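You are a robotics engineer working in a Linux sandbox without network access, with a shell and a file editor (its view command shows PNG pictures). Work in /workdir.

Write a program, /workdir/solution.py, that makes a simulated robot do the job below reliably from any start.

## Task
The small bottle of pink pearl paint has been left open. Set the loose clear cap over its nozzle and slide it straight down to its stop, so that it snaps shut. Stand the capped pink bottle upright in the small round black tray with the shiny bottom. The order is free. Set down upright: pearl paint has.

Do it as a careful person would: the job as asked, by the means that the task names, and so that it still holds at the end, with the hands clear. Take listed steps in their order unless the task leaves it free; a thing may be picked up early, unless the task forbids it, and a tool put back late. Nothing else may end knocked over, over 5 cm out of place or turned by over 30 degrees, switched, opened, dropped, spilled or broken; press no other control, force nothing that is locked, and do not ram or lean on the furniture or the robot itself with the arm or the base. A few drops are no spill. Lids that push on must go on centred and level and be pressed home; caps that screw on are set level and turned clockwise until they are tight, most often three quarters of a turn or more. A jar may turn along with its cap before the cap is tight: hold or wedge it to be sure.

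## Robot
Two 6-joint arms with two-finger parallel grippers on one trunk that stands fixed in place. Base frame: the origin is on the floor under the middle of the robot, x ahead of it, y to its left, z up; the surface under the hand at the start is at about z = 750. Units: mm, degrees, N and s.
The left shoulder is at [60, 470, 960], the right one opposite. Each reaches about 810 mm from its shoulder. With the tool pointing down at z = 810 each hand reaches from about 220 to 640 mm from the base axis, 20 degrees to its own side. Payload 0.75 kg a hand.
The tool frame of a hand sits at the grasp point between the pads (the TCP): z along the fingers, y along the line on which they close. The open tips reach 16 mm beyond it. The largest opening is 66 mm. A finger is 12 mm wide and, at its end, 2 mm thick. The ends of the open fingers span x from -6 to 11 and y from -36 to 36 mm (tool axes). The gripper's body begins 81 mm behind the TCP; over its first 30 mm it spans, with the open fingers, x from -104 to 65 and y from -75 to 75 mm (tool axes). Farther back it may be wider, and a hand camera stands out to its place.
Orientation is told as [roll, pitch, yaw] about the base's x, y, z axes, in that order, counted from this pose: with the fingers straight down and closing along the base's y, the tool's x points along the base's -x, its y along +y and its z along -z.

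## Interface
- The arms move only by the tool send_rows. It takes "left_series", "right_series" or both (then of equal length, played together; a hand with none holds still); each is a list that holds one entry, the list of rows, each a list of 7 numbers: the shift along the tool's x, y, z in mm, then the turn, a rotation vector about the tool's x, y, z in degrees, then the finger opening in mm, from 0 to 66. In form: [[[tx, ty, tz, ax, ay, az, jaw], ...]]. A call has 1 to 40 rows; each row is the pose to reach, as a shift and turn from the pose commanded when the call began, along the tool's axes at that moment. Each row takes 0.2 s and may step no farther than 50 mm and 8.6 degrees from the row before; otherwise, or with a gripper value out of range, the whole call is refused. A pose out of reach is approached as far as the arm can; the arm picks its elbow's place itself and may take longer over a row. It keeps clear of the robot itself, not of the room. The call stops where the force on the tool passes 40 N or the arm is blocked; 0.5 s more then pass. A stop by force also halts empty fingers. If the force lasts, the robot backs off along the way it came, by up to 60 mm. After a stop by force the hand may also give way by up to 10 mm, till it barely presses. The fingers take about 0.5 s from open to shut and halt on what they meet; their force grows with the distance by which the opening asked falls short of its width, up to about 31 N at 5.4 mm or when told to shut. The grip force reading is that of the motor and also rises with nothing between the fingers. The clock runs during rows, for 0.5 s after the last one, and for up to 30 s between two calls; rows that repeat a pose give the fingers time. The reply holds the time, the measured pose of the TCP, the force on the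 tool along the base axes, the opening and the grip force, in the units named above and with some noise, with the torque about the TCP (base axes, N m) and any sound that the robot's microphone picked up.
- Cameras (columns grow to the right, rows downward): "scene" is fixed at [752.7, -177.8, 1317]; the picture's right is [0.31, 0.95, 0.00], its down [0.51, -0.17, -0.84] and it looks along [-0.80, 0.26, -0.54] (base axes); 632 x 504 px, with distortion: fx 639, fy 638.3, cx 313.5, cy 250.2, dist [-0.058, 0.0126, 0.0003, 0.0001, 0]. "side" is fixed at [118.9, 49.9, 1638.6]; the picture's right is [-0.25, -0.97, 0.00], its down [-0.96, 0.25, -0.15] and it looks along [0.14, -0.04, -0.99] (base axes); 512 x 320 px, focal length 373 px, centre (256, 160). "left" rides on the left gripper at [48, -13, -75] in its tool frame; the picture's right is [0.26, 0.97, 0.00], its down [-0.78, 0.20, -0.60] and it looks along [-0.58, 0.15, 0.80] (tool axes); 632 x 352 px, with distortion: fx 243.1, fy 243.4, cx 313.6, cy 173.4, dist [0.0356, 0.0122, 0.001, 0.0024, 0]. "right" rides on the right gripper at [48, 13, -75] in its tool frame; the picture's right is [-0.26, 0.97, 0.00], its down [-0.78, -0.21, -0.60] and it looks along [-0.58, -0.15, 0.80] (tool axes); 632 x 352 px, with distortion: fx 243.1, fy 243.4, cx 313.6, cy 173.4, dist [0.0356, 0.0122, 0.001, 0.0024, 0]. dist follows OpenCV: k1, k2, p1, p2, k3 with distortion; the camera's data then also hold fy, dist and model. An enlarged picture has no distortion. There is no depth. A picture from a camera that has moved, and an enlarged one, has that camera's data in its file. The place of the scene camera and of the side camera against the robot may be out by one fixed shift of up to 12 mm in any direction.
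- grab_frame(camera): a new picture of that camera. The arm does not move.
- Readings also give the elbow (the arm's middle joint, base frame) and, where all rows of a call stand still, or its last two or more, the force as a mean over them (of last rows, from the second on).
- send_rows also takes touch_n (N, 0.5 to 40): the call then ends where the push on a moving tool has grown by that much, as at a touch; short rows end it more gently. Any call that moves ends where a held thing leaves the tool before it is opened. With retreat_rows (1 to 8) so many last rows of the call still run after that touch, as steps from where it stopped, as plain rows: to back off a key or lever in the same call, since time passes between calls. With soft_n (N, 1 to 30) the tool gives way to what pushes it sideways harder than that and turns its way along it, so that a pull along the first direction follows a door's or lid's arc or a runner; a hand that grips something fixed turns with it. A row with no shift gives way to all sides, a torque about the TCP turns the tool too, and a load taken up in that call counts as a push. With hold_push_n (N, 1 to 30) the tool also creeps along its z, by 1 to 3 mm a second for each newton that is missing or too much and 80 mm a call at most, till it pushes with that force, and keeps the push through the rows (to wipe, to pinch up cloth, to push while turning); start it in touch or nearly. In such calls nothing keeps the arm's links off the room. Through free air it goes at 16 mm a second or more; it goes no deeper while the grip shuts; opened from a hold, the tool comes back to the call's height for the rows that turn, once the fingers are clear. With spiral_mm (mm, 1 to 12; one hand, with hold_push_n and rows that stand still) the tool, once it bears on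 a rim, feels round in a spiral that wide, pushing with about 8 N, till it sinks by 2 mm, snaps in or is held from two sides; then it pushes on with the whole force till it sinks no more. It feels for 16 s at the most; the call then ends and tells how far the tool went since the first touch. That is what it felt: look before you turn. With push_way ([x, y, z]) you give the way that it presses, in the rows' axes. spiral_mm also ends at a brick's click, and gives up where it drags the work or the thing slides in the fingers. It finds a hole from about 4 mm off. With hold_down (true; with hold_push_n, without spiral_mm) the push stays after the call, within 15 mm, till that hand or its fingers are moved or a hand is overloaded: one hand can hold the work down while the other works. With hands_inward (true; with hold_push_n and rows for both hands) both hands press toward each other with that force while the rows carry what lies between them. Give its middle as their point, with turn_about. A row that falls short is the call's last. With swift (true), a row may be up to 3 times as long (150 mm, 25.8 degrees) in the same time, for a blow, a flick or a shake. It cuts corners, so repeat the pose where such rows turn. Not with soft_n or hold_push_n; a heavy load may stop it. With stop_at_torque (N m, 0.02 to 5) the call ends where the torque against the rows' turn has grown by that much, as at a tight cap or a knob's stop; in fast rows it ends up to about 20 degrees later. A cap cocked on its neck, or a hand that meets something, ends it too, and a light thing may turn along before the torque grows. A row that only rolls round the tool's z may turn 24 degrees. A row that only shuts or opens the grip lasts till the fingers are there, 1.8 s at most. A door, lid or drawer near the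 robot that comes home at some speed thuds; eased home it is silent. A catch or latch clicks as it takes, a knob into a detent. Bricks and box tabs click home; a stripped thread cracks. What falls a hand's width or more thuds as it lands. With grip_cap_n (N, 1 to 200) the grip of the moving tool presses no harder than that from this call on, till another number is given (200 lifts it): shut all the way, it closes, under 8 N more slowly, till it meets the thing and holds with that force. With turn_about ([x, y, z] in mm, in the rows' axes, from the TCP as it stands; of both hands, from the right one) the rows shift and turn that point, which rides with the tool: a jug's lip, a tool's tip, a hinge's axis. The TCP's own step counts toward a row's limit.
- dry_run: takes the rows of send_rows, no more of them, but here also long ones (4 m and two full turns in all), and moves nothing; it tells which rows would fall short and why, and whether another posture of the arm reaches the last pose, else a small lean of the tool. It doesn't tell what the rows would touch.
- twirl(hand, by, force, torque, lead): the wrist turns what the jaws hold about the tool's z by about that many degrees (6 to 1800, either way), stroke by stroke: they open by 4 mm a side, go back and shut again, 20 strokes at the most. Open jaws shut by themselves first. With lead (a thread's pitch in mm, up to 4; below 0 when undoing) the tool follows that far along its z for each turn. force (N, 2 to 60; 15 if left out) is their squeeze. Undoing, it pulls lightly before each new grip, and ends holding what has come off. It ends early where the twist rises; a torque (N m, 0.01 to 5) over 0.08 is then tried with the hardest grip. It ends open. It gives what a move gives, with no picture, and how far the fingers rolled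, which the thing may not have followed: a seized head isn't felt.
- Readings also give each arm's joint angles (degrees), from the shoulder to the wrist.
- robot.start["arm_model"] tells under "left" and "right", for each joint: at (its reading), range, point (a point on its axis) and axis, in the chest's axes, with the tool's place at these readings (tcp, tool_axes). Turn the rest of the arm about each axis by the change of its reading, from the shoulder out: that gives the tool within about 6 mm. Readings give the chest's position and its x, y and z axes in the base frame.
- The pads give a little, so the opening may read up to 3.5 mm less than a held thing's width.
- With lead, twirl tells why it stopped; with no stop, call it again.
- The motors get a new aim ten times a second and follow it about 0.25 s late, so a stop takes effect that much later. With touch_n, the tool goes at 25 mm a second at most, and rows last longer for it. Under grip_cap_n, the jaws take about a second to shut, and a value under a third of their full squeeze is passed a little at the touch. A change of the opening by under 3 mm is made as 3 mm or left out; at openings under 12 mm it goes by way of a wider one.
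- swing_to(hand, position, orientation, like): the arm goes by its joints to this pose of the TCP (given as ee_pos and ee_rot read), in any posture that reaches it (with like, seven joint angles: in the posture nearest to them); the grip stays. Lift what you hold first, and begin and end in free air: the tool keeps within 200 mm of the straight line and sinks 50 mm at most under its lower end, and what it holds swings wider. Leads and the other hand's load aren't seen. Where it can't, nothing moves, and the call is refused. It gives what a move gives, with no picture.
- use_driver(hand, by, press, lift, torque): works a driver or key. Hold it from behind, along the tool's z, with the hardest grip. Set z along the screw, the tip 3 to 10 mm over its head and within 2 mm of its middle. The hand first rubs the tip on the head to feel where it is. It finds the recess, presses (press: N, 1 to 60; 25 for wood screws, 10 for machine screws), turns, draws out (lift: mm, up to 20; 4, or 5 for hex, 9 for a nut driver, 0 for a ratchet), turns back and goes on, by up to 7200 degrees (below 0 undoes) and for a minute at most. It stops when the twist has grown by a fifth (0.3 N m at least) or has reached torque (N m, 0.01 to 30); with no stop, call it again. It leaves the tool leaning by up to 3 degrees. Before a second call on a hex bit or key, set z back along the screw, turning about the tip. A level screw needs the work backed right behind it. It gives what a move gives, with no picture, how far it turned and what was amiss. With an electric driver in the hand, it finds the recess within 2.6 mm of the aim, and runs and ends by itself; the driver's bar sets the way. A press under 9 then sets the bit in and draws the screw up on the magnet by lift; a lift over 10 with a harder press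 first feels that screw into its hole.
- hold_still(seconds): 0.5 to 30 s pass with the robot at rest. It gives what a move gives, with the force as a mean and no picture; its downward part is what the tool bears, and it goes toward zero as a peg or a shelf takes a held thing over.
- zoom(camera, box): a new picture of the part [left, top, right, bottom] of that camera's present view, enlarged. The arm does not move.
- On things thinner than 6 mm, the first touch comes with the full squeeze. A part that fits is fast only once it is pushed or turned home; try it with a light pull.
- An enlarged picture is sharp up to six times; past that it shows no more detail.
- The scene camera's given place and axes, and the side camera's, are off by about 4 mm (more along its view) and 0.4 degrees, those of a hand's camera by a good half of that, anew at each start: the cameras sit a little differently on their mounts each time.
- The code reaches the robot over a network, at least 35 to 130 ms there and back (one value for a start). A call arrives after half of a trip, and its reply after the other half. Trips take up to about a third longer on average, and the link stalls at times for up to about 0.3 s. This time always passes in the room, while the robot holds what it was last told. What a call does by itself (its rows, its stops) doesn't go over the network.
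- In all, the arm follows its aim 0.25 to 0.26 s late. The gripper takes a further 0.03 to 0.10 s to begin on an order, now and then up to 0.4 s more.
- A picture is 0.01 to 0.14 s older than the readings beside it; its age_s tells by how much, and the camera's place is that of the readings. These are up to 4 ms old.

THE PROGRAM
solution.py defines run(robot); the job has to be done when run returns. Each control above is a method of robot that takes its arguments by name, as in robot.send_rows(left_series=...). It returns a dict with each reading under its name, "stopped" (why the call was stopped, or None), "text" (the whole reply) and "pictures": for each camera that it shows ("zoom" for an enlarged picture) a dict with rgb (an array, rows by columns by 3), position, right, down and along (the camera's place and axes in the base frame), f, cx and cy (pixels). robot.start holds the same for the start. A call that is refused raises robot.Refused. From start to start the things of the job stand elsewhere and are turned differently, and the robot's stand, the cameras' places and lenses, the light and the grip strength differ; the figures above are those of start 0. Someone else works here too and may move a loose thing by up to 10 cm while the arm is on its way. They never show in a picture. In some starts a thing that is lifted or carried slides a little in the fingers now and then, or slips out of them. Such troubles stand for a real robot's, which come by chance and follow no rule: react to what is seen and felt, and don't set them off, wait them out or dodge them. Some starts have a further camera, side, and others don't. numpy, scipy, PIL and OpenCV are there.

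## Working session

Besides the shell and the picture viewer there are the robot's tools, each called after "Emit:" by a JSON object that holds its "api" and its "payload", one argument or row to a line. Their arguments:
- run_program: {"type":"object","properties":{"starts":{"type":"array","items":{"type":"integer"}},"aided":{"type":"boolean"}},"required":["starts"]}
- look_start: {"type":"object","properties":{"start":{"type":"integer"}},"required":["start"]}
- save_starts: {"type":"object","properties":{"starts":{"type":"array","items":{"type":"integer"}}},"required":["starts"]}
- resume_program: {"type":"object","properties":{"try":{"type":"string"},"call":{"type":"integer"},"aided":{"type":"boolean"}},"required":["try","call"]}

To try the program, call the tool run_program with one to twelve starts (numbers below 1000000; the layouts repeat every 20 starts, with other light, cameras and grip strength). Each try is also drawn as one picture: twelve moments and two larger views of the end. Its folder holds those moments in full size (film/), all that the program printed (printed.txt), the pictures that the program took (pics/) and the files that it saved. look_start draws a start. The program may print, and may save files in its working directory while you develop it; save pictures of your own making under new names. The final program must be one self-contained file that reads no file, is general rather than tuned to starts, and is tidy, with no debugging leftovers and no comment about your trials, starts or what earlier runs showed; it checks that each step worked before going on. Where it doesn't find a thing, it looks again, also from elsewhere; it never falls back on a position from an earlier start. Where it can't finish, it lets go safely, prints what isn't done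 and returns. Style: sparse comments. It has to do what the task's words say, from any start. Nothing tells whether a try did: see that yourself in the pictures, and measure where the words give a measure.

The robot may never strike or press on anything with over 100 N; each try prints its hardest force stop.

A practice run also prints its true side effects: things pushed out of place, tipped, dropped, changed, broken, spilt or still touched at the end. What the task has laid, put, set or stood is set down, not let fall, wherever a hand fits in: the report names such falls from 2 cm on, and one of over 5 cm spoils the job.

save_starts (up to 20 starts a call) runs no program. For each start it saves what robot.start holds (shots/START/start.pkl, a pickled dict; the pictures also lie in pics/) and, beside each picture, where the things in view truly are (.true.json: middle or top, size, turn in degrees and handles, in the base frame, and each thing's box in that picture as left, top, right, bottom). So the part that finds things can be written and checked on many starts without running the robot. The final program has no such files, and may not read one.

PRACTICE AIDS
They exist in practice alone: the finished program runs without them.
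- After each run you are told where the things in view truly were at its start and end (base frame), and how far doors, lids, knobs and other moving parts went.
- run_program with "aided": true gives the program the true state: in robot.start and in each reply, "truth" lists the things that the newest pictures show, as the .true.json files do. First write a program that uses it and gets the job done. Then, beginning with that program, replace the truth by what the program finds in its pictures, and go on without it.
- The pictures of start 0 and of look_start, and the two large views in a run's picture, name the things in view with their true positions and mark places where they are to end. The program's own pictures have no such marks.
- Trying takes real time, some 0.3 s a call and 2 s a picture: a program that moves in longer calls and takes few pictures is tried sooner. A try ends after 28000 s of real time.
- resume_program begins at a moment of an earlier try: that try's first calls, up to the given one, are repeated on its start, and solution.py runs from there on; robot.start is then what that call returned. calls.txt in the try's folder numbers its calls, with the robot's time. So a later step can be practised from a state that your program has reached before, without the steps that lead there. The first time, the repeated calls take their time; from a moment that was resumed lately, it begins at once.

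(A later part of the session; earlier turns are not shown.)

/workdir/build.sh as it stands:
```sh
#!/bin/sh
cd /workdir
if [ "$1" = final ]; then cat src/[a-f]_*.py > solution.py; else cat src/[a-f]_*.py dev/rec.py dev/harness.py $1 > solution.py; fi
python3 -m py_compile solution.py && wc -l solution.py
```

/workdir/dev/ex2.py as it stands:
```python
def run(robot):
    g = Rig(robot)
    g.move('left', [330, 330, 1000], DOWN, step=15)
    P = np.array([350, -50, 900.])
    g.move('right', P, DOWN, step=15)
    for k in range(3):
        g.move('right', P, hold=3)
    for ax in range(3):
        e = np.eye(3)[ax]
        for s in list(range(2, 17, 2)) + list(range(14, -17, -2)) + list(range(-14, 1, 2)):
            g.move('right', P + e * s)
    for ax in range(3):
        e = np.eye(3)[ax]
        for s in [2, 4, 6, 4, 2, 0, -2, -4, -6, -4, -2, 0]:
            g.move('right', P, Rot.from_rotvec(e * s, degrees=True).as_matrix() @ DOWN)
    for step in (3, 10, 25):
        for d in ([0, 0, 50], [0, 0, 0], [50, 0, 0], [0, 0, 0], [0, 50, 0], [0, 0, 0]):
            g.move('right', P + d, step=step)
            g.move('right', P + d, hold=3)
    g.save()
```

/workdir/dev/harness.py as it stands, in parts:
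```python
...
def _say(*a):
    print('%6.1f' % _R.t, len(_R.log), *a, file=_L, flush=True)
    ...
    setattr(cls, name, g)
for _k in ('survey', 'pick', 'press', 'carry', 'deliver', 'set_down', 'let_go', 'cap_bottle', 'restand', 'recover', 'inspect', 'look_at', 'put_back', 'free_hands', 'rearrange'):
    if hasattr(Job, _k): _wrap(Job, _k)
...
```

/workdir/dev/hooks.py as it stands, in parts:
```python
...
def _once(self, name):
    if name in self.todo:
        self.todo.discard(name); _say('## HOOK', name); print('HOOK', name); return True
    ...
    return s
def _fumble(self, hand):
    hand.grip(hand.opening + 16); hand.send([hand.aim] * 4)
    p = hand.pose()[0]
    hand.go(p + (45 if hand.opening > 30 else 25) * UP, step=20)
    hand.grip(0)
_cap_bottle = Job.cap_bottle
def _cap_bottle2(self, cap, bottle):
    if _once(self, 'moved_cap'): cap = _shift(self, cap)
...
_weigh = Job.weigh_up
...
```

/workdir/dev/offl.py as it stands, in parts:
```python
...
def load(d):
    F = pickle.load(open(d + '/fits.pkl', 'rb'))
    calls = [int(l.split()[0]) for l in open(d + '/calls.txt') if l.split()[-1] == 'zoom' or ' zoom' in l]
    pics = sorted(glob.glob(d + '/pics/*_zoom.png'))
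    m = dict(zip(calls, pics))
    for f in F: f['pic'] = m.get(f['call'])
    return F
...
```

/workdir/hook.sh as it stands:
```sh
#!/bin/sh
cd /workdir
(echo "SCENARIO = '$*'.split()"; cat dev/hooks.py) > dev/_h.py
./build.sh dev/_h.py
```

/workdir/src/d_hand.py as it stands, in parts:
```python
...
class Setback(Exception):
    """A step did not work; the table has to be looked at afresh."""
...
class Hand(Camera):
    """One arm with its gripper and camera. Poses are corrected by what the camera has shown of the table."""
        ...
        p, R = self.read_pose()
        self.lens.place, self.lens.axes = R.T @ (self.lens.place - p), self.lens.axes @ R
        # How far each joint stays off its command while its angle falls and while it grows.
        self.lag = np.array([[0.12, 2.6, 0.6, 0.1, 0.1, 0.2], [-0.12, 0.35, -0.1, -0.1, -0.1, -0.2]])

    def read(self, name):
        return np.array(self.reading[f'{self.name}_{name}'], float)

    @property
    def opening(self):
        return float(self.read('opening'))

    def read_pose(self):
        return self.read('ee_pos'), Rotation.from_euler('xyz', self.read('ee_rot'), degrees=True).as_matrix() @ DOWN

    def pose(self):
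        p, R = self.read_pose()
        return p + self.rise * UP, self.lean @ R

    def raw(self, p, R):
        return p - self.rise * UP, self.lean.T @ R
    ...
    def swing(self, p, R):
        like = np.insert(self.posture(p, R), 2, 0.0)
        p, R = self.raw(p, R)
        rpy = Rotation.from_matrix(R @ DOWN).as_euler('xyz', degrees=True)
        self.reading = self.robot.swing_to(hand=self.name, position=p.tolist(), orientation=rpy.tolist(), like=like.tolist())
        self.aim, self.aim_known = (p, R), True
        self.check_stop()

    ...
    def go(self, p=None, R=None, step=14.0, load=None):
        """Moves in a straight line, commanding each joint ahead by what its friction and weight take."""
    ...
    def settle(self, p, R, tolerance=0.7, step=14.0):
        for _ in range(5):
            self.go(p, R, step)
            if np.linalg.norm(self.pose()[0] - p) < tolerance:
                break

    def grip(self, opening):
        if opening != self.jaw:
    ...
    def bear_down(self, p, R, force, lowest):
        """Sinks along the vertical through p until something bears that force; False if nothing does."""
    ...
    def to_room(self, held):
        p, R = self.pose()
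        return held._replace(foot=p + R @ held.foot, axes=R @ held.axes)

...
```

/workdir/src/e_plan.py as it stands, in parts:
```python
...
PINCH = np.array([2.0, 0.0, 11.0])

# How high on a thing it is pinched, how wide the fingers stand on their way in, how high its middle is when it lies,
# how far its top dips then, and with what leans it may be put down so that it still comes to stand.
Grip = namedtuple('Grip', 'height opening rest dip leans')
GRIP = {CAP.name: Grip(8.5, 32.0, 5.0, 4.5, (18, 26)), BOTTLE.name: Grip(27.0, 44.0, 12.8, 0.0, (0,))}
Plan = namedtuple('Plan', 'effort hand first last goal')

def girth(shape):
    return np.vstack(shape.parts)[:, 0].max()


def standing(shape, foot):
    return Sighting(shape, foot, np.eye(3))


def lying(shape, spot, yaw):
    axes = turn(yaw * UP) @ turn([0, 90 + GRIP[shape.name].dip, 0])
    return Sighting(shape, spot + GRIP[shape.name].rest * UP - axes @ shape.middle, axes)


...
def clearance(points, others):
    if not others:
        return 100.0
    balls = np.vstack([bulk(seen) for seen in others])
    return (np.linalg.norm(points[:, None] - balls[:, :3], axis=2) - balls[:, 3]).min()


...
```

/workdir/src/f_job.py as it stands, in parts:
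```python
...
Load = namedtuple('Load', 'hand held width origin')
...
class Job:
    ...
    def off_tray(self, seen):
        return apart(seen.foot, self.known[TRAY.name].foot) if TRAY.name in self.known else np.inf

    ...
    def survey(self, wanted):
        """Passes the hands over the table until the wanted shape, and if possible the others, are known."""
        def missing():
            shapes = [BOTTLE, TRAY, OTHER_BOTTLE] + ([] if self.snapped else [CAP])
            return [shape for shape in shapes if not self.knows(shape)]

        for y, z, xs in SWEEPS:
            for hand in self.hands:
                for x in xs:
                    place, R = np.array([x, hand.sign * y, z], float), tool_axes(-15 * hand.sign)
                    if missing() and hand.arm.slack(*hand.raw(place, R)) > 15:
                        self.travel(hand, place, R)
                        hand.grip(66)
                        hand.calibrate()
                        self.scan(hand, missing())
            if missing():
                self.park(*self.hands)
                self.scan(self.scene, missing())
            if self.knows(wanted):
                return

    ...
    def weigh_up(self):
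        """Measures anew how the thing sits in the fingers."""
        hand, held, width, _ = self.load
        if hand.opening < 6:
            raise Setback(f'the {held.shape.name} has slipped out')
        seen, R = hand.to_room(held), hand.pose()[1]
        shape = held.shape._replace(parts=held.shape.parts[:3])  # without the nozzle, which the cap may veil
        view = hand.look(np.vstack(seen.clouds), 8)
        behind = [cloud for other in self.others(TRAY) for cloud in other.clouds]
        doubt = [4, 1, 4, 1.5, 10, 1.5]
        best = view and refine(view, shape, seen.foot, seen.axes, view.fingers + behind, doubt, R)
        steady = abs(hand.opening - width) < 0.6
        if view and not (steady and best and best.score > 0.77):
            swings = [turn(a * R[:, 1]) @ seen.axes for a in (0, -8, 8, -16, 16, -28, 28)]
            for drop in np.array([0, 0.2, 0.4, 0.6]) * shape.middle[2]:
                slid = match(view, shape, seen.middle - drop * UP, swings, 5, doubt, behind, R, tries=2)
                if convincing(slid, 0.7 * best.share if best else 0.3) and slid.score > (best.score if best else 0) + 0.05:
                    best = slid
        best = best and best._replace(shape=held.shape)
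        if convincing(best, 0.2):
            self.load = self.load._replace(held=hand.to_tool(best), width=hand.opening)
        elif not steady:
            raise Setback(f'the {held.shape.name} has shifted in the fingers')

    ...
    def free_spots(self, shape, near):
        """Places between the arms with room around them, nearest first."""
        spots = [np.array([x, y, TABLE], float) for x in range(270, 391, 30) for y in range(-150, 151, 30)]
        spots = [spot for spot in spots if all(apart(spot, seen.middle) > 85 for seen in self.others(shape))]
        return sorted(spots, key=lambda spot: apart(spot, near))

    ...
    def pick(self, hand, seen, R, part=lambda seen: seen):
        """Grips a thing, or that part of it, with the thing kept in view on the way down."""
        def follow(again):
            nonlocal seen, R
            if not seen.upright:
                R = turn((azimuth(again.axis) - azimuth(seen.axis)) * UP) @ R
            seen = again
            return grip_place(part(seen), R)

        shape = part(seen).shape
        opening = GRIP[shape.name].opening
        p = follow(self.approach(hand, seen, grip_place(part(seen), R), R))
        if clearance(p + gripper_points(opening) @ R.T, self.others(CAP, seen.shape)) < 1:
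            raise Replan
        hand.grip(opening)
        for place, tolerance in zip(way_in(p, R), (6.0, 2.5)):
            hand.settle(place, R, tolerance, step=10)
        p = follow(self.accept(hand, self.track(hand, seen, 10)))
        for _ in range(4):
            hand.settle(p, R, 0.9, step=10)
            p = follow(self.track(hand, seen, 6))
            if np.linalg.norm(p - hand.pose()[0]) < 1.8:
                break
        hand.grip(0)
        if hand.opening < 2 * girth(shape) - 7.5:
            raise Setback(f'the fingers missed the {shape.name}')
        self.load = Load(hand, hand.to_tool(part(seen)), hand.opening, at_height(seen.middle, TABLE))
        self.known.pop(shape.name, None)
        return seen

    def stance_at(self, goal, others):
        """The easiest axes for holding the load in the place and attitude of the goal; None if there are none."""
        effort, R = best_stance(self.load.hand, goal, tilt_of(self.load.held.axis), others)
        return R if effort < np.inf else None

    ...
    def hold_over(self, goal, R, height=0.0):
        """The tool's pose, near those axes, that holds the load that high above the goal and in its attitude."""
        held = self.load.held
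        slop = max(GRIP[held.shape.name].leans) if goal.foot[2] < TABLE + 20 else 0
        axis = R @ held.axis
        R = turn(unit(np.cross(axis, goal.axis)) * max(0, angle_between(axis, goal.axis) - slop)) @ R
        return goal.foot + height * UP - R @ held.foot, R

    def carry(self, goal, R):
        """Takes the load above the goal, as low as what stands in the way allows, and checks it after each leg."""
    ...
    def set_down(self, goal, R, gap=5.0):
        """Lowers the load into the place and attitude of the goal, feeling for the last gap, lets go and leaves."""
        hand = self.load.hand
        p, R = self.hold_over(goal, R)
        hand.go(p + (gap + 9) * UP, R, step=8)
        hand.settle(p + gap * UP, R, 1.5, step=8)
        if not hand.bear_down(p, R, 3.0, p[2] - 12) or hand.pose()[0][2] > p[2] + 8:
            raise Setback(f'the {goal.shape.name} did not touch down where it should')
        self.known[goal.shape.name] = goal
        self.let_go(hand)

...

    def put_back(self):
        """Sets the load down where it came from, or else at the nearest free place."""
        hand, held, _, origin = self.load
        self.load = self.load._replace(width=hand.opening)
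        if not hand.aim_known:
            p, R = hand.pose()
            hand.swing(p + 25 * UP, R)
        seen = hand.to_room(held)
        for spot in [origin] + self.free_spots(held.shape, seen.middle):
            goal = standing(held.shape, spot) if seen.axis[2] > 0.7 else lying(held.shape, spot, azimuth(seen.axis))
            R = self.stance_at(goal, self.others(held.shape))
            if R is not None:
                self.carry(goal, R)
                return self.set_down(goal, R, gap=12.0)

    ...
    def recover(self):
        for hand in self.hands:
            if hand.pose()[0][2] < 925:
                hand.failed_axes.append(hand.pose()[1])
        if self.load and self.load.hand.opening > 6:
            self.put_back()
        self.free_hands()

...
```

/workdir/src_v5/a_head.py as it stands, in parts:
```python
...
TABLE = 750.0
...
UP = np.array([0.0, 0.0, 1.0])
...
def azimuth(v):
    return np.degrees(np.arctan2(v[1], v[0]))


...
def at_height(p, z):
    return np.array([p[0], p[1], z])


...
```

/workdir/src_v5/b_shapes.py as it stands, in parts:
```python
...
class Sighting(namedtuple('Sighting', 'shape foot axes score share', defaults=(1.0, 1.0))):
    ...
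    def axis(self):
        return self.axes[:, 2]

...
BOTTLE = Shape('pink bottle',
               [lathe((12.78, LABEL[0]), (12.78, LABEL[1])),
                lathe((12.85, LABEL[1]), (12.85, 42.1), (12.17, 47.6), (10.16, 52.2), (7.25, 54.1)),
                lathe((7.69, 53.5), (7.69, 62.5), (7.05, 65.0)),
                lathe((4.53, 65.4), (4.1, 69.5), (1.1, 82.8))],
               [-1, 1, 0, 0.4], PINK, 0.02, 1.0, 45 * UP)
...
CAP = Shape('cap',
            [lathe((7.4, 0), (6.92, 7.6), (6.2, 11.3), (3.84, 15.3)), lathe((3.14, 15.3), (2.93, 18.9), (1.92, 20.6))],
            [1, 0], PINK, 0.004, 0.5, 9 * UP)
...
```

View /workdir/pics/m.png

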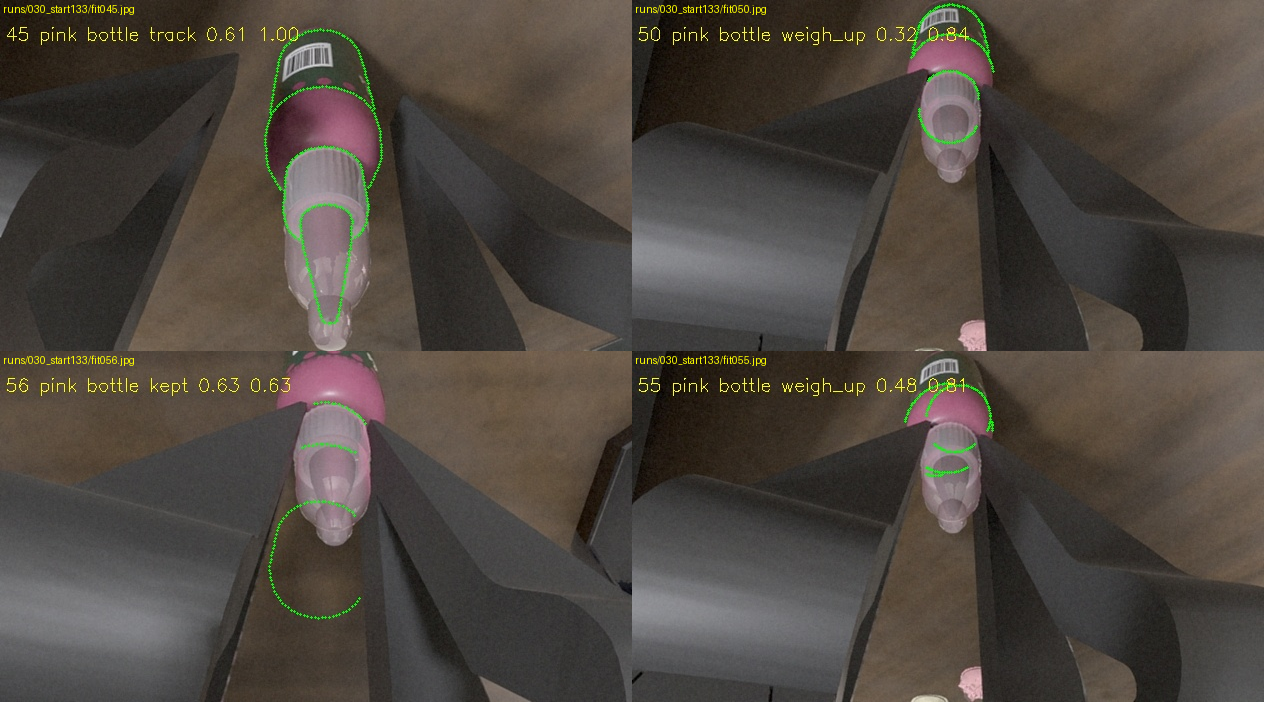

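```bash
cd /workdir && python3 - <<'E'
import glob, re, numpy as np, collections
rows = collections.defaultdict(list)
for f in sorted(glob.glob('runs/02[5-9]*/log.txt') + glob.glob('runs/03*/log.txt')):
    if 'start133' in f: continue
    st = None; prev = None
    for l in open(f):
        m = re.search(r'>> (\w+)', l)
        if m: st = m[1]
        m = re.search(r'go (\w) \[([^\]]*)\] err \[([^\]]*)\] F \[([^\]]*)\] jaw ([\d.]+)', l)
        if m and 'load' not in l:
            e = np.array(m[3].split(), float); rows[st].append((float(e[2]), f[6:-8].replace('start', ''), l.split()[1], m[2].split()[2], m[5]))
for k, v in rows.items():
    v.sort(reverse=True); print(k, len(v), v[:7])
E
grep -h "go .*jaw" runs/018*/log.txt runs/019*/log.txt runs/02*/log.txt runs/03*/log.txt | sed -E 's/.*jaw ([0-9.]+).*/\1/' | awk '$1>1 && $1<30' | sort -n | uniq -c | awk '{printf "%s:%s ", $2, $1}'
```

```text
survey 212 [(5.0, '25_95', '53', '1005.', '66.0'), (3.5, '25_97', '53', '1003.5', '66.0'), (2.5, '26_106', '16', '1002.5', '65.9'), (2.3, '29_130', '16', '1002.3', '65.9'), (2.3, '25_102', '55', '1002.3', '65.9'), (2.2, '29_131', '11', '1002.2', '65.9'), (2.2, '25_102', '12', '1002.2', '65.9')]
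pick 1320 [(37.9, '27_111', '179', '800.9', '44.1'), (36.6, '27_111', '129', '799.8', '44.1'), (35.2, '27_111', '262', '804.5', '44.1'), (35.1, '27_111', '219', '799.4', '44.1'), (34.5, '27_111', '116', '803.8', '44.1'), (33.9, '27_111', '206', '804.', '44.1'), (33.9, '27_111', '166', '804.4', '44.1')]
look_at 15 [(0.8, '29_128', '75', '888.8', '30.1'), (0.4, '30_127', '75', '888.4', '29.9'), (0.1, '29_129', '75', '888.1', '30.0'), (-0.2, '29_130', '78', '887.8', '30.1'), (-0.3, '30_147', '73', '887.7', '30.1'), (-0.4, '29_131', '69', '887.6', '30.0'), (-0.5, '25_102', '49', '887.5', '30.1')]
carry 293 [(4.6, '27_109', '132', '835.3', '23.9'), (4.1, '25_95', '193', '821.7', '23.8'), (3.8, '29_130', '141', '821.7', '24.0'), (3.6, '26_104', '148', '820.6', '24.0'), (3.4, '29_128', '150', '824.6', '23.9'), (3.2, '28_115', '102', '822.1', '24.0'), (3.1, '28_122', '90', '824.4', '23.9')]
set_down 157 [(13.9, '26_103', '155', '809.1', '24.8'), (13.7, '26_103', '156', '808.9', '24.6'), (13.7, '26_103', '154', '817.9', '25.0'), (13.0, '26_103', '157', '808.2', '24.6'), (12.5, '26_103', '158', '807.7', '24.4'), (12.3, '26_103', '159', '807.5', '24.1'), (4.0, '26_107', '162', '799.8', '24.0')]
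let_go 191 [(4.1, '25_95', '211', '835.2', '43.8'), (3.6, '28_115', '119', '836.', '43.8'), (3.5, '26_103', '75', '880.1', '30.9'), (3.4, '28_122', '112', '891.4', '43.9'), (3.4, '26_107', '80', '882.4', '30.8'), (3.2, '28_125', '123', '831.9', '44.0'), (2.9, '28_125', '124', '890.9', '44.0')]
9.7:40 9.8:12 9.9:53 10.0:75 10.2:95 10.3:70 10.4:144 10.5:6 10.6:248 10.7:182 10.8:242 10.9:142 11.0:15 11.1:4 11.2:61 11.4:43 11.5:94 11.6:86 11.7:191 11.8:129 11.9:117 12.0:162 12.1:21 12.2:257 12.3:143 12.4:45 12.5:109 12.6:108 12.7:32 12.8:19 12.9:13 13.0:85 13.7:29 14.1:36 15.2:1 17.8:1 23.8:346 23.9:341 24.0:526 24.1:85 24.2:45 24.3:6 24.4:1 24.6:2 24.8:1 25.0:1 25.9:1 26.2:1 26.3:1 26.4:2 26.6:4 26.7:5 26.8:2 26.9:1 27.0:2 27.1:1 27.2:1 27.4:2 27.6:2 27.8:1 27.9:1 28.0:2 28.1:1 28.2:2 29.8:7 29.9:47 
```

```bash
cd /workdir && python3 - <<'E'
def sub(f, a, b):
    s = open(f).read(); assert s.count(a) == 1, (f, a, s.count(a)); open(f, 'w').write(s.replace(a, b))
d, e, f = 'src/d_hand.py', 'src/e_plan.py', 'src/f_job.py'
sub(d, """    def read_pose(self):""", """    @property
    def holds(self):
        return self.jaw == 0 and self.opening > 1.5

    def read_pose(self):""")
sub(d, """            self.go(p, R, step)
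            if np.linalg""", """            self.go(p, R, step)
            if self.pose()[0][2] > p[2] + 7.5:
                self.go(load=0)
                raise Setback(f'the {self.name} hand is held up on its way down')
            if np.linalg""")
sub(e, """# How high on a thing it is pinched, how wide the fingers stand on their way in, how high its middle is when it lies,
# how far its top dips then, and with what leans it may be put down so that it still comes to stand.
Grip = namedtuple('Grip', 'height opening rest dip leans')
GRIP = {CAP.name: Grip(8.5, 32.0, 5.0, 4.5, (18, 26)), BOTTLE.name: Grip(27.0, 44.0, 12.8, 0.0, (0,))}
""", """# height, neck: where a thing is pinched, and where once it has slid; opening, least: the fingers on their way in, and
# at the closest on its body; rest, dip: height of its middle and slope when it lies; leans: from which it comes to stand.
Grip = namedtuple('Grip', 'height neck opening least rest dip leans')
GRIP = {CAP.name: Grip(8.5, 17.0, 32.0, 7.3, 5.0, 4.5, (18, 26)),
        BOTTLE.name: Grip(27.0, 64.0, 44.0, 21.0, 12.8, 0.0, (0,))}
""")
sub(f, """        hand, held, width, _ = self.load
        if hand.opening < 6:
            raise Setback(f'the {held.shape.name} has slipped out')
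""", """        hand, held, width, origin = self.load
        grip = GRIP[held.shape.name]
        if not hand.holds:
            raise Setback(f'the {held.shape.name} has slipped out')
        if hand.opening < grip.least:
            self.load = Load(hand, held._replace(foot=PINCH - grip.neck * held.axis), hand.opening, origin)
            if width >= grip.least:
                raise Setback(f'the {held.shape.name} has slid to its neck')
            return
""")
sub(f, "        if hand.opening < 2 * girth(shape) - 7.5:\n", "        if hand.opening < GRIP[shape.name].least:\n")
sub(f, """        hand.go(p + (gap + 9) * UP, R, step=8)
        hand.settle(p + gap * UP, R, 1.5, step=8)
""", """        for height, tolerance in ((gap + 9, 6.0), (gap, 1.5)):
            hand.settle(p + height * UP, R, tolerance, step=8)
""")
s = open(f).read()
a, b = s.index("    def put_back(self):"), s.index("        for hand in self.hands:\n            if hand.jaw == 0 or")
s = s[:a] + '''    def take_back(self):
        """Brings the load over the place it came from, or another free one; one that has slid stays if there is room."""
        hand = self.load.hand
        if not hand.aim_known:
            p, R = hand.pose()
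            hand.swing(p + 25 * UP, R)
        self.load = self.load._replace(width=hand.opening)
        self.weigh_up()
        seen = hand.to_room(self.load.held)
        shape, others = seen.shape, self.others(seen.shape)
        if hand.opening < GRIP[shape.name].least and clearance(at_height(seen.foot, TABLE + 10)[None], others) > 17:
            return
        for spot in [self.load.origin] + self.free_spots(shape, seen.middle):
            goal = standing(shape, spot) if seen.axis[2] > 0.7 else lying(shape, spot, azimuth(seen.axis))
            R = self.stance_at(goal, others)
            if R is not None:
                self.carry(goal, R)
                hand.settle(*self.hold_over(goal, R, 22), 3.0, step=8)
                self.known[shape.name] = goal
                return

    def free_hands(self):
        """Lowers what may still be held until it rests, lets go and takes the hands away."""
        load, self.load = self.load, None
        if load and load.hand.holds:
            load.hand.bear_down(*load.hand.pose(), 3.0, TABLE + 10)
''' + s[b:]
open(f, 'w').write(s)
sub(f, """        if self.load and self.load.hand.opening > 6:
            self.put_back()
""", """        if self.load and self.load.hand.holds:
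            self.take_back()
""")
sub('dev/harness.py', "'put_back'", "'take_back'")
s = open('dev/hooks.py').read()
s = s.replace("""        _fumble(self, hand)
    return _weigh(self)
""", """        _fumble(self, hand)
    _weigh(self)
    if held.shape is BOTTLE and self.snapped:
        off = self.off_tray(hand.to_room(held))
        if 70 < off < 125 and _once(self, 'neck_drag') or off < 10 and _once(self, 'neck_tray'):
            hand.grip(29); hand.grip(0)
""")
s += '''
_set_down = Job.set_down
def _set_down2(self, goal, R, gap=5.0):
    if _once(self, 'neck_down'):
        self.load.hand.grip(29); self.load.hand.grip(0)
    return _set_down(self, goal, R, gap)
Job.set_down = _set_down2
_pick = Job.pick
def _pick2(self, hand, seen, R, *a):
    r = _pick(self, hand, seen, R, *a)
    if seen.shape is CAP and _once(self, 'cap_tip'):
        hand.grip(24); hand.settle(hand.pose()[0] + 11 * UP, hand.pose()[1]); hand.grip(0)
    return r
Job.pick = _pick2
'''
open('dev/hooks.py', 'w').write(s)
E
grep -h "jaw 0\.\|jaw 1\.\|jaw -" runs/02[5-9]*/log.txt runs/030*/log.txt | sed -E 's/.*jaw (-?[0-9.]+).*/\1/' | sort -n | uniq -c; grep -n "girth" src/*.py; ./hook.sh neck_drag neck_down cap_tip
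```

```text
src/e_plan.py:15:def girth(shape):
src/f_job.py:60:            high, low = (view.lift(view.project(spot), TABLE + z) for z in (shape.middle[2], 0.8 * girth(shape)))
1472 solution.py
```

```bash
cd /workdir && grep -h "slipped out" -B2 runs/030*/log.txt | head -8 | cut -c1-200; grep -h "opening" runs/030_start127/calls.txt | head -2; cat dev/rec.py; grep -n "opening" dev/ex1.py dev/ex2.py | head; grep -rhi "opening" runs/00[1-6]*/printed.txt | head
```

```text
  74.2 66 go r [ 330.8 -151.3  846.1] err [-0.1  0.3  1.4] F [  0.8   1.4 -10.1] jaw 10.6  
  78.5 69 go r [ 331.5 -150.8  873.9] err [0.1 0.  1. ] F [-1.  -0.3 -9.9] jaw 26.7  
  80.0 70 !! cap_bottle Setback the cap has slipped out
--
  87.4 70 go r [262.4   9.8 844.6] err [0.3 1.2 1. ] F [ 3.4  8.7 -7.3] jaw 10.4  
  91.8 73 go r [261.7   8.6 870.1] err [-0.7 -0.6 -1.4] F [ 0.1  1.7 -9.2] jaw 26.6  
  93.3 74 !! cap_bottle Setback the cap has slipped out
--

import pickle
class Recorder:
    def __init__(self, robot):
        self._r = robot; self.start = robot.start; self.Refused = robot.Refused; self.log = []; self.truth = robot.start.get('truth'); self.t = 0
    def __getattr__(self, name):
        def f(**kw):
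            r = getattr(self._r, name)(**kw)
            self.log.append((name, kw, r))
            if r.get('truth'): self.truth = r['truth']
            self.t = r.get('t', self.t)
            return r
        return f
def things(truth):
    out = {}
    ts = truth['things'] if isinstance(truth, dict) else truth
    bs = sorted([t for t in ts if t['name'] == 'pearl paint bottle'], key=lambda t: t['centre'][1])
    cs = sorted([t for t in ts if t['name'] == 'pearl paint cap'], key=lambda t: t['centre'][1])
    if bs: out['bottle'] = np.array(bs[0]['centre'])
    if cs: out['cap'] = np.array(cs[0]['centre'])
    if len(bs) > 1: out['blue'] = np.array(bs[-1]['centre'])
    for t in ts:
        if t['name'] == 'paint tray' and 'centre' in t: out['tray'] = np.array(t['centre']); out['yaw'] = t['yaw']
    return out
left_opening: 66.1
right_opening: 66.1
chest axes: [[1.0, 0.0, 0.0], [0.0, 1.0, 0.0], [0.0, 0.0, 1.0]] ['stopped', 'text', 't', 'left_ee_pos', 'left_ee_rot', 'left_wrist_force', 'left_ft_torque', 'left_opening', 'left_finger_force', 'left_joint angles', 'left_elbow', 'right_ee_pos', 'right_ee_rot', 'right_wrist_force', 'right_ft_torque', 'right_opening', 'right_finger_force', 'right_joint angles', 'right_elbow', "right joints allow a turn about the tool's z of", 'chest position', 'chest axes', 'truth', 'pictures']
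```

```bash
cd /workdir && cat >> dev/harness.py <<'E'
_grip = Hand.grip
def _grip2(self, opening):
    _grip(self, opening)
    if opening == 0: _say('shut', self.opening)
Hand.grip = _grip2
E
./hook.sh neck_drag neck_down cap_tip loose_cap
```

```text
1477 solution.py
```

Emit:
{"api": "run_program", "payload": {
  "starts": [133,135,136,137],
  "aided": true
}}

```text
start 133: the program ran to its end; ended at 2732 s after 1871 calls; force stops 1, the hardest at 40 N; side effects: none; picture: runs/031_start133/film.png
truly, at the start (base frame, mm): pearl paint bottle middle [265.0, 7.0, 791.0], turned 105.0 degrees; paint tray top [317.0, 139.0, 752.0], turned 75.0 degrees; pearl paint cap middle [320.0, -70.0, 760.0], turned -90.0 degrees; chiffon rosette middle [416.0, -170.0, 755.0]; chiffon rosette middle [408.0, -231.0, 755.0]; pearl paint cap middle [360.0, 300.0, 826.0], turned -90.0 degrees; paint tray middle [317.0, 139.0, 756.0], turned 75.0 degrees; pearl paint bottle middle [360.0, 300.0, 791.0], turned -90.0 degrees; sealed kraft envelope middle [559.0, -11.0, 750.0], turned -92.0 degrees; sunflower card middle [558.0, 1.0, 751.0], turned -92.0 degrees; glitter glue cap middle [625.0, -205.0, 826.0], turned -102.0 degrees; old card front middle [505.0, -315.0, 750.0], turned -94.0 degrees; coloured pencil middle [578.0, -221.0, 753.0], turned -168.0 degrees; glitter glue bottle middle [625.0, -205.0, 791.0], turned -102.0 degrees; right trim rosette middle [583.0, 75.0, 762.0]; middle trim rosette middle [571.0, 113.0, 761.0]
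truly, at the end (base frame, mm): pearl paint bottle middle [328.0, -6.0, 791.0], turned 60.0 degrees; paint tray top [317.0, 139.0, 752.0], turned 75.0 degrees; pearl paint cap middle [360.0, 300.0, 826.0], turned -90.0 degrees; pearl paint bottle middle [360.0, 300.0, 791.0], turned -90.0 degrees; paper pad middle [464.0, 346.0, 752.0], turned -110.0 degrees; chiffon ribbon middle [412.0, -498.0, 750.0], its own corners [[384.0, -386.0, 750.0], [384.0, -608.0, 751.0], [434.0, -611.0, 750.0], [434.0, -388.0, 750.0]], 100% lying open; chiffon rosette middle [408.0, -231.0, 755.0]; card kit pack middle [512.0, 371.0, 756.0], turned -110.0 degrees; punch lever middle [518.0, 525.0, 806.0], turned to -0.0 degrees (shut 0.0, open 20.0); old card front middle [505.0, -315.0, 750.0], turned -94.0 degrees; punch ram middle [515.0, 525.0, 786.0], slid to -0.0 (shut 0.0, open 16.0); paint tray middle [317.0, 139.0, 756.0], turned 75.0 degrees; chiffon rosette middle [416.0, -170.0, 755.0]; circle punch middle [485.0, 505.0, 775.0], turned -90.0 degrees; crumpled paper scrap middle [469.0, -600.0, 761.0]; cream rosette middle [586.0, 373.0, 767.0]
truly, parts that move: punch lever turns from 0 (shut) to 20 (open) degrees: -0 at the start, -0 to -0 on the way, -0 at the end; punch ram slides from 0 (shut) to 16 (open) mm: -0 at the start, -0 to -0 on the way, -0 at the end; front flap turns from 0 (shut) to 175 (open) degrees: -0 at the start, -0 to -0 on the way, -0 at the end
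HOOK cap_tip
Setback: the right arm was stopped: stopped in row 1 (right hand): the force on the tool passed its limit at 40 N (the readings are from after the stop); the commanded pose is now the measured one.
HOOK neck_down
Setback: the pink bottle did not touch down where it should.
Not done: the cap is not snapped onto the pink bottle; the pink bottle is not standing in the tray.

start 135: the program ran to its end; ended at 484 s after 284 calls; force stops 0; side effects: none; picture: runs/031_start135/film.png
truly, at the start (base frame, mm): pearl paint bottle middle [380.0, -35.0, 791.0], turned 88.0 degrees; paint tray top [324.0, 185.0, 752.0], turned -10.0 degrees; pearl paint cap middle [420.0, -70.0, 760.0], turned -90.0 degrees; paint tray middle [324.0, 185.0, 756.0], turned -10.0 degrees; chiffon rosette middle [516.0, -170.0, 755.0]; pearl paint bottle middle [460.0, 300.0, 791.0], turned -90.0 degrees; chiffon rosette middle [508.0, -231.0, 755.0]; paper pad middle [564.0, 346.0, 752.0], turned -110.0 degrees; sealed kraft envelope middle [659.0, -11.0, 750.0], turned -92.0 degrees; sunflower card middle [658.0, 1.0, 751.0], turned -92.0 degrees; old card front middle [605.0, -315.0, 750.0], turned -94.0 degrees; left trim rosette middle [661.0, 149.0, 760.0]; middle trim rosette middle [671.0, 113.0, 761.0]; coloured pencil middle [678.0, -221.0, 753.0], turned -168.0 degrees; glitter glue cap middle [725.0, -205.0, 826.0], turned -102.0 degrees; right trim rosette middle [683.0, 75.0, 762.0]
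truly, at the end (base frame, mm): pearl paint bottle middle [323.0, 190.0, 793.0], turned -170.0 degrees; paint tray top [323.0, 190.0, 752.0], turned -9.0 degrees; pearl paint cap middle [323.0, 190.0, 827.0], turned -16.0 degrees; pearl paint bottle middle [460.0, 300.0, 791.0], turned -90.0 degrees; paint tray middle [323.0, 190.0, 756.0], turned -9.0 degrees; chiffon ribbon middle [512.0, -498.0, 750.0], its own corners [[484.0, -386.0, 750.0], [484.0, -608.0, 751.0], [534.0, -611.0, 750.0], [534.0, -388.0, 750.0]], 100% lying open; chiffon rosette middle [508.0, -231.0, 755.0]; paper pad middle [564.0, 346.0, 752.0], turned -110.0 degrees; chiffon rosette middle [516.0, -170.0, 755.0]; card kit pack middle [612.0, 371.0, 756.0], turned -110.0 degrees; punch lever middle [618.0, 525.0, 806.0], turned to -0.0 degrees (shut 0.0, open 20.0); old card front middle [605.0, -315.0, 750.0], turned -94.0 degrees; punch ram middle [615.0, 525.0, 786.0], slid to -0.0 (shut 0.0, open 16.0); circle punch middle [585.0, 505.0, 775.0], turned -90.0 degrees; crumpled paper scrap middle [569.0, -600.0, 761.0]; card strip middle [555.0, 615.0, 750.0], turned -86.0 degrees
truly, parts that move: punch lever turns from 0 (shut) to 20 (open) degrees: -0 at the start, -0 to -0 on the way, -0 at the end; punch ram slides from 0 (shut) to 16 (open) mm: -0 at the start, -0 to -0 on the way, -0 at the end; front flap turns from 0 (shut) to 175 (open) degrees: -0 at the start, -0 to -0 on the way, -0 at the end
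HOOK cap_tip
Setback: the cap has slipped out.
HOOK loose_cap
Setback: the cap has slipped out.
HOOK neck_drag
Setback: the pink bottle has slipped out.
HOOK neck_down
The pink bottle stands capped in the tray.

start 136: the program ran to its end; ended at 567 s after 300 calls; force stops 0; side effects: none; picture: runs/031_start136/film.png
truly, at the start (base frame, mm): pearl paint bottle middle [327.0, -37.0, 791.0], turned -130.0 degrees; paint tray top [443.0, 97.0, 752.0], turned -137.0 degrees; pearl paint cap middle [460.0, 250.0, 826.0], turned -90.0 degrees; paint tray middle [443.0, 97.0, 756.0], turned -137.0 degrees; pearl paint bottle middle [460.0, 250.0, 791.0], turned -90.0 degrees; pearl paint cap middle [420.0, -120.0, 760.0], turned -90.0 degrees; paper pad middle [564.0, 296.0, 752.0], turned -109.0 degrees; chiffon rosette middle [517.0, -220.0, 755.0]; left trim rosette middle [661.0, 99.0, 760.0]; chiffon rosette middle [508.0, -281.0, 755.0]; middle trim rosette middle [671.0, 63.0, 761.0]
truly, at the end (base frame, mm): pearl paint bottle middle [443.0, 96.0, 793.0], turned -42.0 degrees; paint tray top [443.0, 97.0, 752.0], turned -137.0 degrees; pearl paint cap middle [460.0, 250.0, 826.0], turned -90.0 degrees; pearl paint bottle middle [460.0, 250.0, 791.0], turned -90.0 degrees; chiffon rosette middle [508.0, -281.0, 755.0]; pearl paint cap middle [443.0, 96.0, 827.0], turned 70.0 degrees; chiffon rosette middle [517.0, -220.0, 755.0]; paper pad middle [564.0, 296.0, 752.0], turned -109.0 degrees; chiffon ribbon middle [512.0, -548.0, 750.0], its own corners [[484.0, -436.0, 750.0], [484.0, -658.0, 751.0], [534.0, -660.0, 750.0], [534.0, -438.0, 750.0]], 100% lying open; punch lever middle [618.0, 475.0, 806.0], turned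 to -0.0 degrees (shut 0.0, open 20.0); old card front middle [605.0, -365.0, 750.0], turned -94.0 degrees; card kit pack middle [612.0, 321.0, 756.0], turned -109.0 degrees; circle punch middle [585.0, 455.0, 775.0], turned -90.0 degrees; paint tray middle [443.0, 97.0, 756.0], turned -137.0 degrees; card strip middle [555.0, 565.0, 750.0], turned -86.0 degrees
truly, parts that move: punch lever turns from 0 (shut) to 20 (open) degrees: -0 at the start, -0 to -0 on the way, -0 at the end; front flap turns from 0 (shut) to 175 (open) degrees: -0 at the start, -0 to -0 on the way, -0 at the end
HOOK cap_tip
Setback: the cap has slid to its neck.
HOOK loose_cap
Setback: the cap has slipped out.
HOOK neck_drag
Setback: the pink bottle has slipped out.
HOOK neck_down
Setback: the pink bottle did not touch down where it should.
The pink bottle stands capped in the tray.

start 137: the program ran to its end; ended at 327 s after 242 calls; force stops 0; side effects: none; picture: runs/031_start137/film.png
truly, at the start (base frame, mm): pearl paint bottle middle [341.0, -43.0, 791.0], turned -167.0 degrees; paint tray top [314.0, 105.0, 752.0], turned 125.0 degrees; pearl paint cap middle [410.0, 250.0, 826.0], turned -90.0 degrees; paint tray middle [314.0, 105.0, 756.0], turned 125.0 degrees; pearl paint bottle middle [410.0, 250.0, 791.0], turned -90.0 degrees; pearl paint cap middle [370.0, -120.0, 760.0], turned -90.0 degrees; paper pad middle [514.0, 296.0, 752.0], turned -110.0 degrees; left trim rosette middle [611.0, 99.0, 760.0]; middle trim rosette middle [621.0, 63.0, 761.0]; card kit pack middle [562.0, 321.0, 756.0], turned -110.0 degrees; right trim rosette middle [633.0, 25.0, 762.0]; chiffon rosette middle [466.0, -220.0, 755.0]; sunflower card middle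 [608.0, -49.0, 751.0], turned -92.0 degrees; sealed kraft envelope middle [609.0, -61.0, 750.0], turned -92.0 degrees; chiffon rosette middle [458.0, -281.0, 755.0]; front flap middle [672.0, 84.0, 760.0], turned to -0.0 degrees (shut 0.0, open 175.0)
truly, at the end (base frame, mm): pearl paint bottle middle [316.0, 103.0, 793.0], turned -115.0 degrees; paint tray top [313.0, 107.0, 752.0], turned 124.0 degrees; pearl paint cap middle [410.0, 250.0, 826.0], turned -90.0 degrees; pearl paint bottle middle [410.0, 250.0, 791.0], turned -90.0 degrees; chiffon rosette middle [458.0, -281.0, 755.0]; pearl paint cap middle [316.0, 103.0, 827.0], turned -29.0 degrees; chiffon rosette middle [466.0, -220.0, 755.0]; paper pad middle [514.0, 296.0, 752.0], turned -110.0 degrees; chiffon ribbon middle [462.0, -548.0, 750.0], its own corners [[434.0, -436.0, 750.0], [434.0, -658.0, 751.0], [484.0, -661.0, 750.0], [484.0, -438.0, 750.0]], 100% lying open; punch lever middle [568.0, 475.0, 806.0], turned to -0.0 degrees (shut 0.0, open 20.0); old card front middle [555.0, -365.0, 750.0], turned -94.0 degrees; card kit pack middle [562.0, 321.0, 756.0], turned -110.0 degrees; circle punch middle [535.0, 455.0, 775.0], turned -90.0 degrees; card strip middle [505.0, 565.0, 750.0], turned -86.0 degrees; paint tray middle [313.0, 107.0, 756.0], turned 124.0 degrees; cream rosette middle [636.0, 323.0, 767.0]
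truly, parts that move: front flap turns from 0 (shut) to 175 (open) degrees: -0 at the start, -0 to -0 on the way, -0 at the end; punch lever turns from 0 (shut) to 20 (open) degrees: -0 at the start, -0 to -0 on the way, -0 at the end
HOOK cap_tip
Setback: the cap has slipped out.
HOOK loose_cap
Setback: the cap has slipped out.
HOOK neck_drag
Setback: the pink bottle has slid to its neck.
HOOK neck_down
Setback: the left hand is held up on its way down.
The pink bottle stands capped in the tray.
```

```bash
cd /workdir && grep -h shut runs/031*/log.txt | awk '{print $4}' | sort -n | uniq -c | awk '{printf "%s:%s ", $2, $1}'; echo; sed -n '/HOOK cap_tip/,$p' runs/031_start133/log.txt | grep -vE "weigh_up|>> (rearr|cap_b|let_go)|load |go [lr]|kept|track|bottle identify 0.[0-4]|cap identify 0.[0-4]" | sed -E 's/tray \[.*//' | cut -c1-140 | head -64
```

```text
0.0:10 6.7:1 10.7:1 10.8:1 10.9:1 11.0:1 11.5:3 11.7:1 11.8:1 12.1:1 12.6:1 13.8:2 23.7:1 23.9:3 24.0:4 24.1:58 
  42.2 35 ## HOOK cap_tip
  52.1 42 !! cap_bottle Setback the right arm was stopped: stopped in row 1 (right hand): the force on the tool passed its limit at 40 N (th
  52.1 42 >> recover cap [320. -66. 761.] bottle [265.   7. 791.] 
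  52.1 42 >> take_back cap [320. -66. 761.] bottle [265.   7. 791.] 
  53.0 43 >> free_hands cap [319. -65. 761.] bottle [265.   7. 791.] 
  81.5 63 >> survey cap [360. 300. 826.] bottle [265.   7. 791.] 
  88.7 67   fit 18 cap identify 0.78 1.00 foot [317.2 -51.5 750.8] axis [ 8.6 56.4 -5.3]
  88.7 67   fit 19 cap identify 0.51 1.00 foot [323.4 -41.2 732.6] axis [-10.2   9.1  55.6]
  88.7 67   like cap lying 1.62
  88.7 67 >> restand cap [324. -45. 755.] bottle [265.   7. 791.] 
  88.7 67 >> pick cap [324. -45. 755.] bottle [265.   7. 791.] 
 123.7 71   fit 21 pink bottle identify 0.74 0.78 foot [257.9   8.4 755.9] axis [ 3.7 -0.1 57.2]
 123.7 73   fit 22 cap identify 0.87 1.00 foot [325.8 -52.4 751.8] axis [ 7.  56.8 -1.6]
 123.7 73   fit 23 cap identify 0.60 1.00 foot [326.4 -44.8 745.9] axis [  1.7 -11.5  56.1]
 123.7 73   like cap up 1.39
 123.7 73   like cap lying 1.81
 145.9 90 shut 12.6
 145.9 90 >> carry cap [324. -45. 756.] bottle [265.   4. 792.] 
 158.3 94 ## HOOK neck_down
 162.2 96 shut 0.0
 162.2 96 >> set_down cap [313.  80. 755.] bottle [265.   6. 791.] 
 181.2 110   fit 39 cap identify 0.62 0.15 foot [215.5 -40.4 747.3] axis [57.  -5.7 -0.9]
 181.2 110   fit 40 cap identify 0.52 0.85 foot [217.4 -39.9 755. ] axis [-6.9  1.3 56.9]
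 181.2 111   fit 41 cap identify 0.60 1.00 foot [ 400.7 -378.   763.1] axis [55.4 11.9 -8.6]
 181.2 111   fit 42 cap identify 0.53 1.00 foot [ 406.8 -374.8  757.5] axis [-1.9 -6.9 56.9]
 181.2 111   like cap lying 0.00
 181.2 114   fit 45 cap identify 0.69 1.00 foot [441.3 416.5 741.6] axis [36.  44.2  6.2]
 181.2 114   fit 46 cap identify 0.80 1.00 foot [452.8 432.2 727.9] axis [-1.   2.  57.3]
 181.2 114   like cap up 0.00
 181.2 114   like cap lying 0.00
 181.2 116   fit 49 cap identify 0.69 1.00 foot [311.7  92.4 751.9] axis [ 38.7 -42.    3.9]
 181.2 116   like cap lying 1.47
 181.2 116 >> restand cap [313.  80. 755.] bottle [265.   6. 791.] 
 181.2 116 >> restand cap [313.  80. 755.] bottle [265.   6. 791.] 
 181.2 116 >> pick cap [313.  80. 755.] bottle [265.   6. 791.] 
 202.2 121   fit 52 blue bottle identify 0.62 1.00 foot [355.1 299.7 747.8] axis [ 0.7 -0.  57.3]
 202.2 122   fit 54 pink bottle identify 0.74 1.00 foot [259.7   8.3 749.8] axis [ 0.9  0.2 57.3]
 211.5 129 shut 24.1
 211.5 129 >> carry cap [313.  80. 755.] bottle [264.   6. 791.] 
 215.3 133 >> set_down cap [313.  80. 755.] bottle [333.  -3. 821.] 
 237.5 149   fit 60 pink bottle identify 0.75 1.00 foot [330.1   1.9 751.3] axis [-0.1 -0.1 57.3]
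 237.5 149 >> restand cap [313.  80. 755.] bottle [332.  -1. 791.] 
 237.5 149 >> restand cap [313.  80. 755.] bottle [332.  -1. 791.] 
 237.5 149 >> pick cap [313.  80. 755.] bottle [332.  -1. 791.] 
 248.4 152   fit 62 blue bottle identify 0.64 0.95 foot [357.9 300.4 749.7] axis [-0.2  0.1 57.3]
 248.4 153   fit 64 pink bottle identify 0.75 1.00 foot [329.7   1.5 749.7] axis [ 0.1 -0.  57.3]
 263.1 164 shut 24.1
 263.1 164 >> carry cap [313.  80. 755.] bottle [332.  -1. 792.] 
 266.1 168 >> set_down cap [313.  80. 755.] bottle [332.  -3. 820.] 
 287.2 183   fit 74 pink bottle identify 0.74 1.00 foot [330.1   1.4 751. ] axis [-0.  -0.1 57.3]
 287.2 183 >> restand cap [313.  80. 755.] bottle [332.  -2. 791.] 
 287.2 183 >> restand cap [313.  80. 755.] bottle [332.  -2. 791.] 
 287.2 183 >> pick cap [313.  80. 755.] bottle [332.  -2. 791.] 
 297.4 186   fit 76 pink bottle identify 0.74 1.00 foot [330.    1.2 749.7] axis [ 0.1  0.  57.3]
 309.3 195 shut 24.1
 309.3 195 >> carry cap [313.  80. 755.] bottle [332.  -1. 791.] 
 312.4 199 >> set_down cap [313.  80. 755.] bottle [332.  -3. 819.] 
 331.9 213   fit 82 pink bottle identify 0.75 1.00 foot [329.4   0.3 750.9] axis [ 0.  -0.1 57.3]
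 331.9 213 >> restand cap [313.  80. 755.] bottle [332.  -2. 791.] 
 331.9 213 >> restand cap [313.  80. 755.] bottle [332.  -2. 791.] 
 331.9 213 >> pick cap [313.  80. 755.] bottle [332.  -2. 791.] 
 341.7 216   fit 84 pink bottle identify 0.75 1.00 foot [329.3   0.3 749.9] axis [ 0.1  0.  57.3]
 363.2 233 shut 24.1
 363.2 233 >> carry cap [313.  80. 755.] bottle [331.  -2. 791.] 
```

```bash
cd /workdir && sed -n '/HOOK cap_tip/,/survey/p' runs/031_start133/log.txt | sed -E 's/dq \[.*//' | cut -c1-130 | head -14; echo; sed -n '/HOOK neck_drag/,$p' runs/031_start136/log.txt | grep -vE "weigh_up|>> (rearr|cap_b|let_go)|load |kept|track|identify|like|go [lr]" | sed -E 's/tray \[.*//' | cut -c1-120 | head -24;  sed -n '/HOOK neck_down/,/free_hands/p' runs/031_start136/log.txt | sed -E 's/dq \[.*//' | cut -c1-120 | head -8
```

```text
  42.2 35 ## HOOK cap_tip
  45.6 37 go r [320.2 -67.5 781.4] err [0.9 0.5 0. ] F [ 0.6 -1.2 -9.5] jaw 23.7  
  46.9 38 go r [320.4 -67.6 782. ] err [1.1 0.4 0.6] F [ 9.1 10.9 -8.4] jaw 23.7  
  48.3 39 go r [318.7 -68.8 780.8] err [-0.6 -0.8 -0.6] F [ 4.1  5.7 -0.2] jaw 23.7  
  49.7 40 go r [319.3 -67.5 781.9] err [0.  0.5 0.5] F [-6.7 -9.8  2.1] jaw 23.7  
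  51.1 41 go r [319.3 -67.7 781.7] err [0.  0.3 0.3] F [-0.7 -0.8  2.5] jaw 23.7  
  52.1 42 !! cap_bottle Setback the right arm was stopped: stopped in row 1 (right hand): the force on the tool passed its limit a
  52.1 42 >> recover cap [320. -66. 761.] bottle [265.   7. 791.] tray [317. 139. 756.]
  52.1 42 >> take_back cap [320. -66. 761.] bottle [265.   7. 791.] tray [317. 139. 756.]
  53.0 43 >> free_hands cap [319. -65. 761.] bottle [265.   7. 791.] tray [317. 139. 756.]
  54.3 44 go r [315.3 -74.2 787.5] err [-0.3 -0.6 -0.1] F [-4.4 -5.9  4.5] jaw 0.0 load 0.0 
  55.7 45 go r [315.3 -74.2 786.1] err [-0.3 -0.6  0.1] F [-4.1 -7.8  5. ] jaw 0.0 load 0.0 
  57.1 46 go r [315.4 -74.3 784.8] err [-0.2 -0.7  0.2] F [-0.2 -2.6  5. ] jaw 0.0 load 0.0 
  58.5 47 go r [315.4 -74.3 783.4] err [-0.2 -0.7  0.1] F [-0.5  0.4  5.8] jaw 0.0 load 0.0 

 247.8 173 ## HOOK neck_drag
 251.3 175 shut 0.0
 253.3 176 !! carry Setback the pink bottle has slipped out
 253.3 176 !! deliver Setback the pink bottle has slipped out
 253.3 176 >> recover cap [259.  77. 763.] bottle [263.  42. 763.] 
 253.3 176 >> free_hands cap [259.  77. 763.] bottle [263.  42. 763.] 
 259.1 180 >> survey cap [259.  77. 763.] bottle [263.  42. 763.] 
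 266.1 184 >> restand cap [259.  77. 763.] bottle [263.  42. 763.] 
 266.1 184 >> pick cap [259.  77. 763.] bottle [263.  42. 763.] 
 301.0 187 !! pick Replan 
 301.0 187 !! restand Replan 
 301.0 187 !! rearrange Replan 
 301.0 187 >> restand cap [259.  77. 763.] bottle [263.  42. 763.] 
 301.0 187 >> pick cap [259.  77. 763.] bottle [263.  42. 763.] 
 357.6 203 shut 23.9
 357.6 203 >> carry cap [259.  77. 763.] bottle [264.  42. 763.] 
 362.6 207 ## HOOK neck_down
 367.2 209 shut 0.0
 367.2 209 >> set_down cap [312.  76. 763.] bottle [286.  53. 763.] 
 378.9 217 !! set_down Setback the pink bottle did not touch down where it should
 378.9 217 !! restand Setback the pink bottle did not touch down where it should
 378.9 217 !! rearrange Setback the pink bottle did not touch down where it should
 378.9 217 >> recover cap [313.  76. 763.] bottle [287.  52. 763.] 
 378.9 217 >> free_hands cap [313.  76. 763.] bottle [287.  52. 763.] 
 362.6 207 ## HOOK neck_down
 367.2 209 shut 0.0
 367.2 209 >> set_down cap [312.  76. 763.] bottle [286.  53. 763.] tray [443.  97. 756.]
 368.6 210 go l [282.5  43.4 795. ] err [-0.6 -1.  -1.1] F [ 1.3 -3.7  6. ] jaw 0.0  
 370.1 211 go l [284.3  42.4 790.4] err [ 1.2 -2.   3.3] F [ 1.6 -5.2  8.3] jaw 0.0  
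 371.5 212 go l [285.6  41.2 789.5] err [ 2.5 -3.2  2.4] F [  8.  -15.2   8.5] jaw 0.0  
 372.9 213 go l [284.   42.6 789.8] err [ 0.9 -1.8  2.7] F [0.  1.7 8.4] jaw 0.0  
 374.5 214 go l [284.3  42.4 789.8] err [ 1.2 -2.   2.7] F [ 3.5 -7.1  8.3] jaw 0.0  
```

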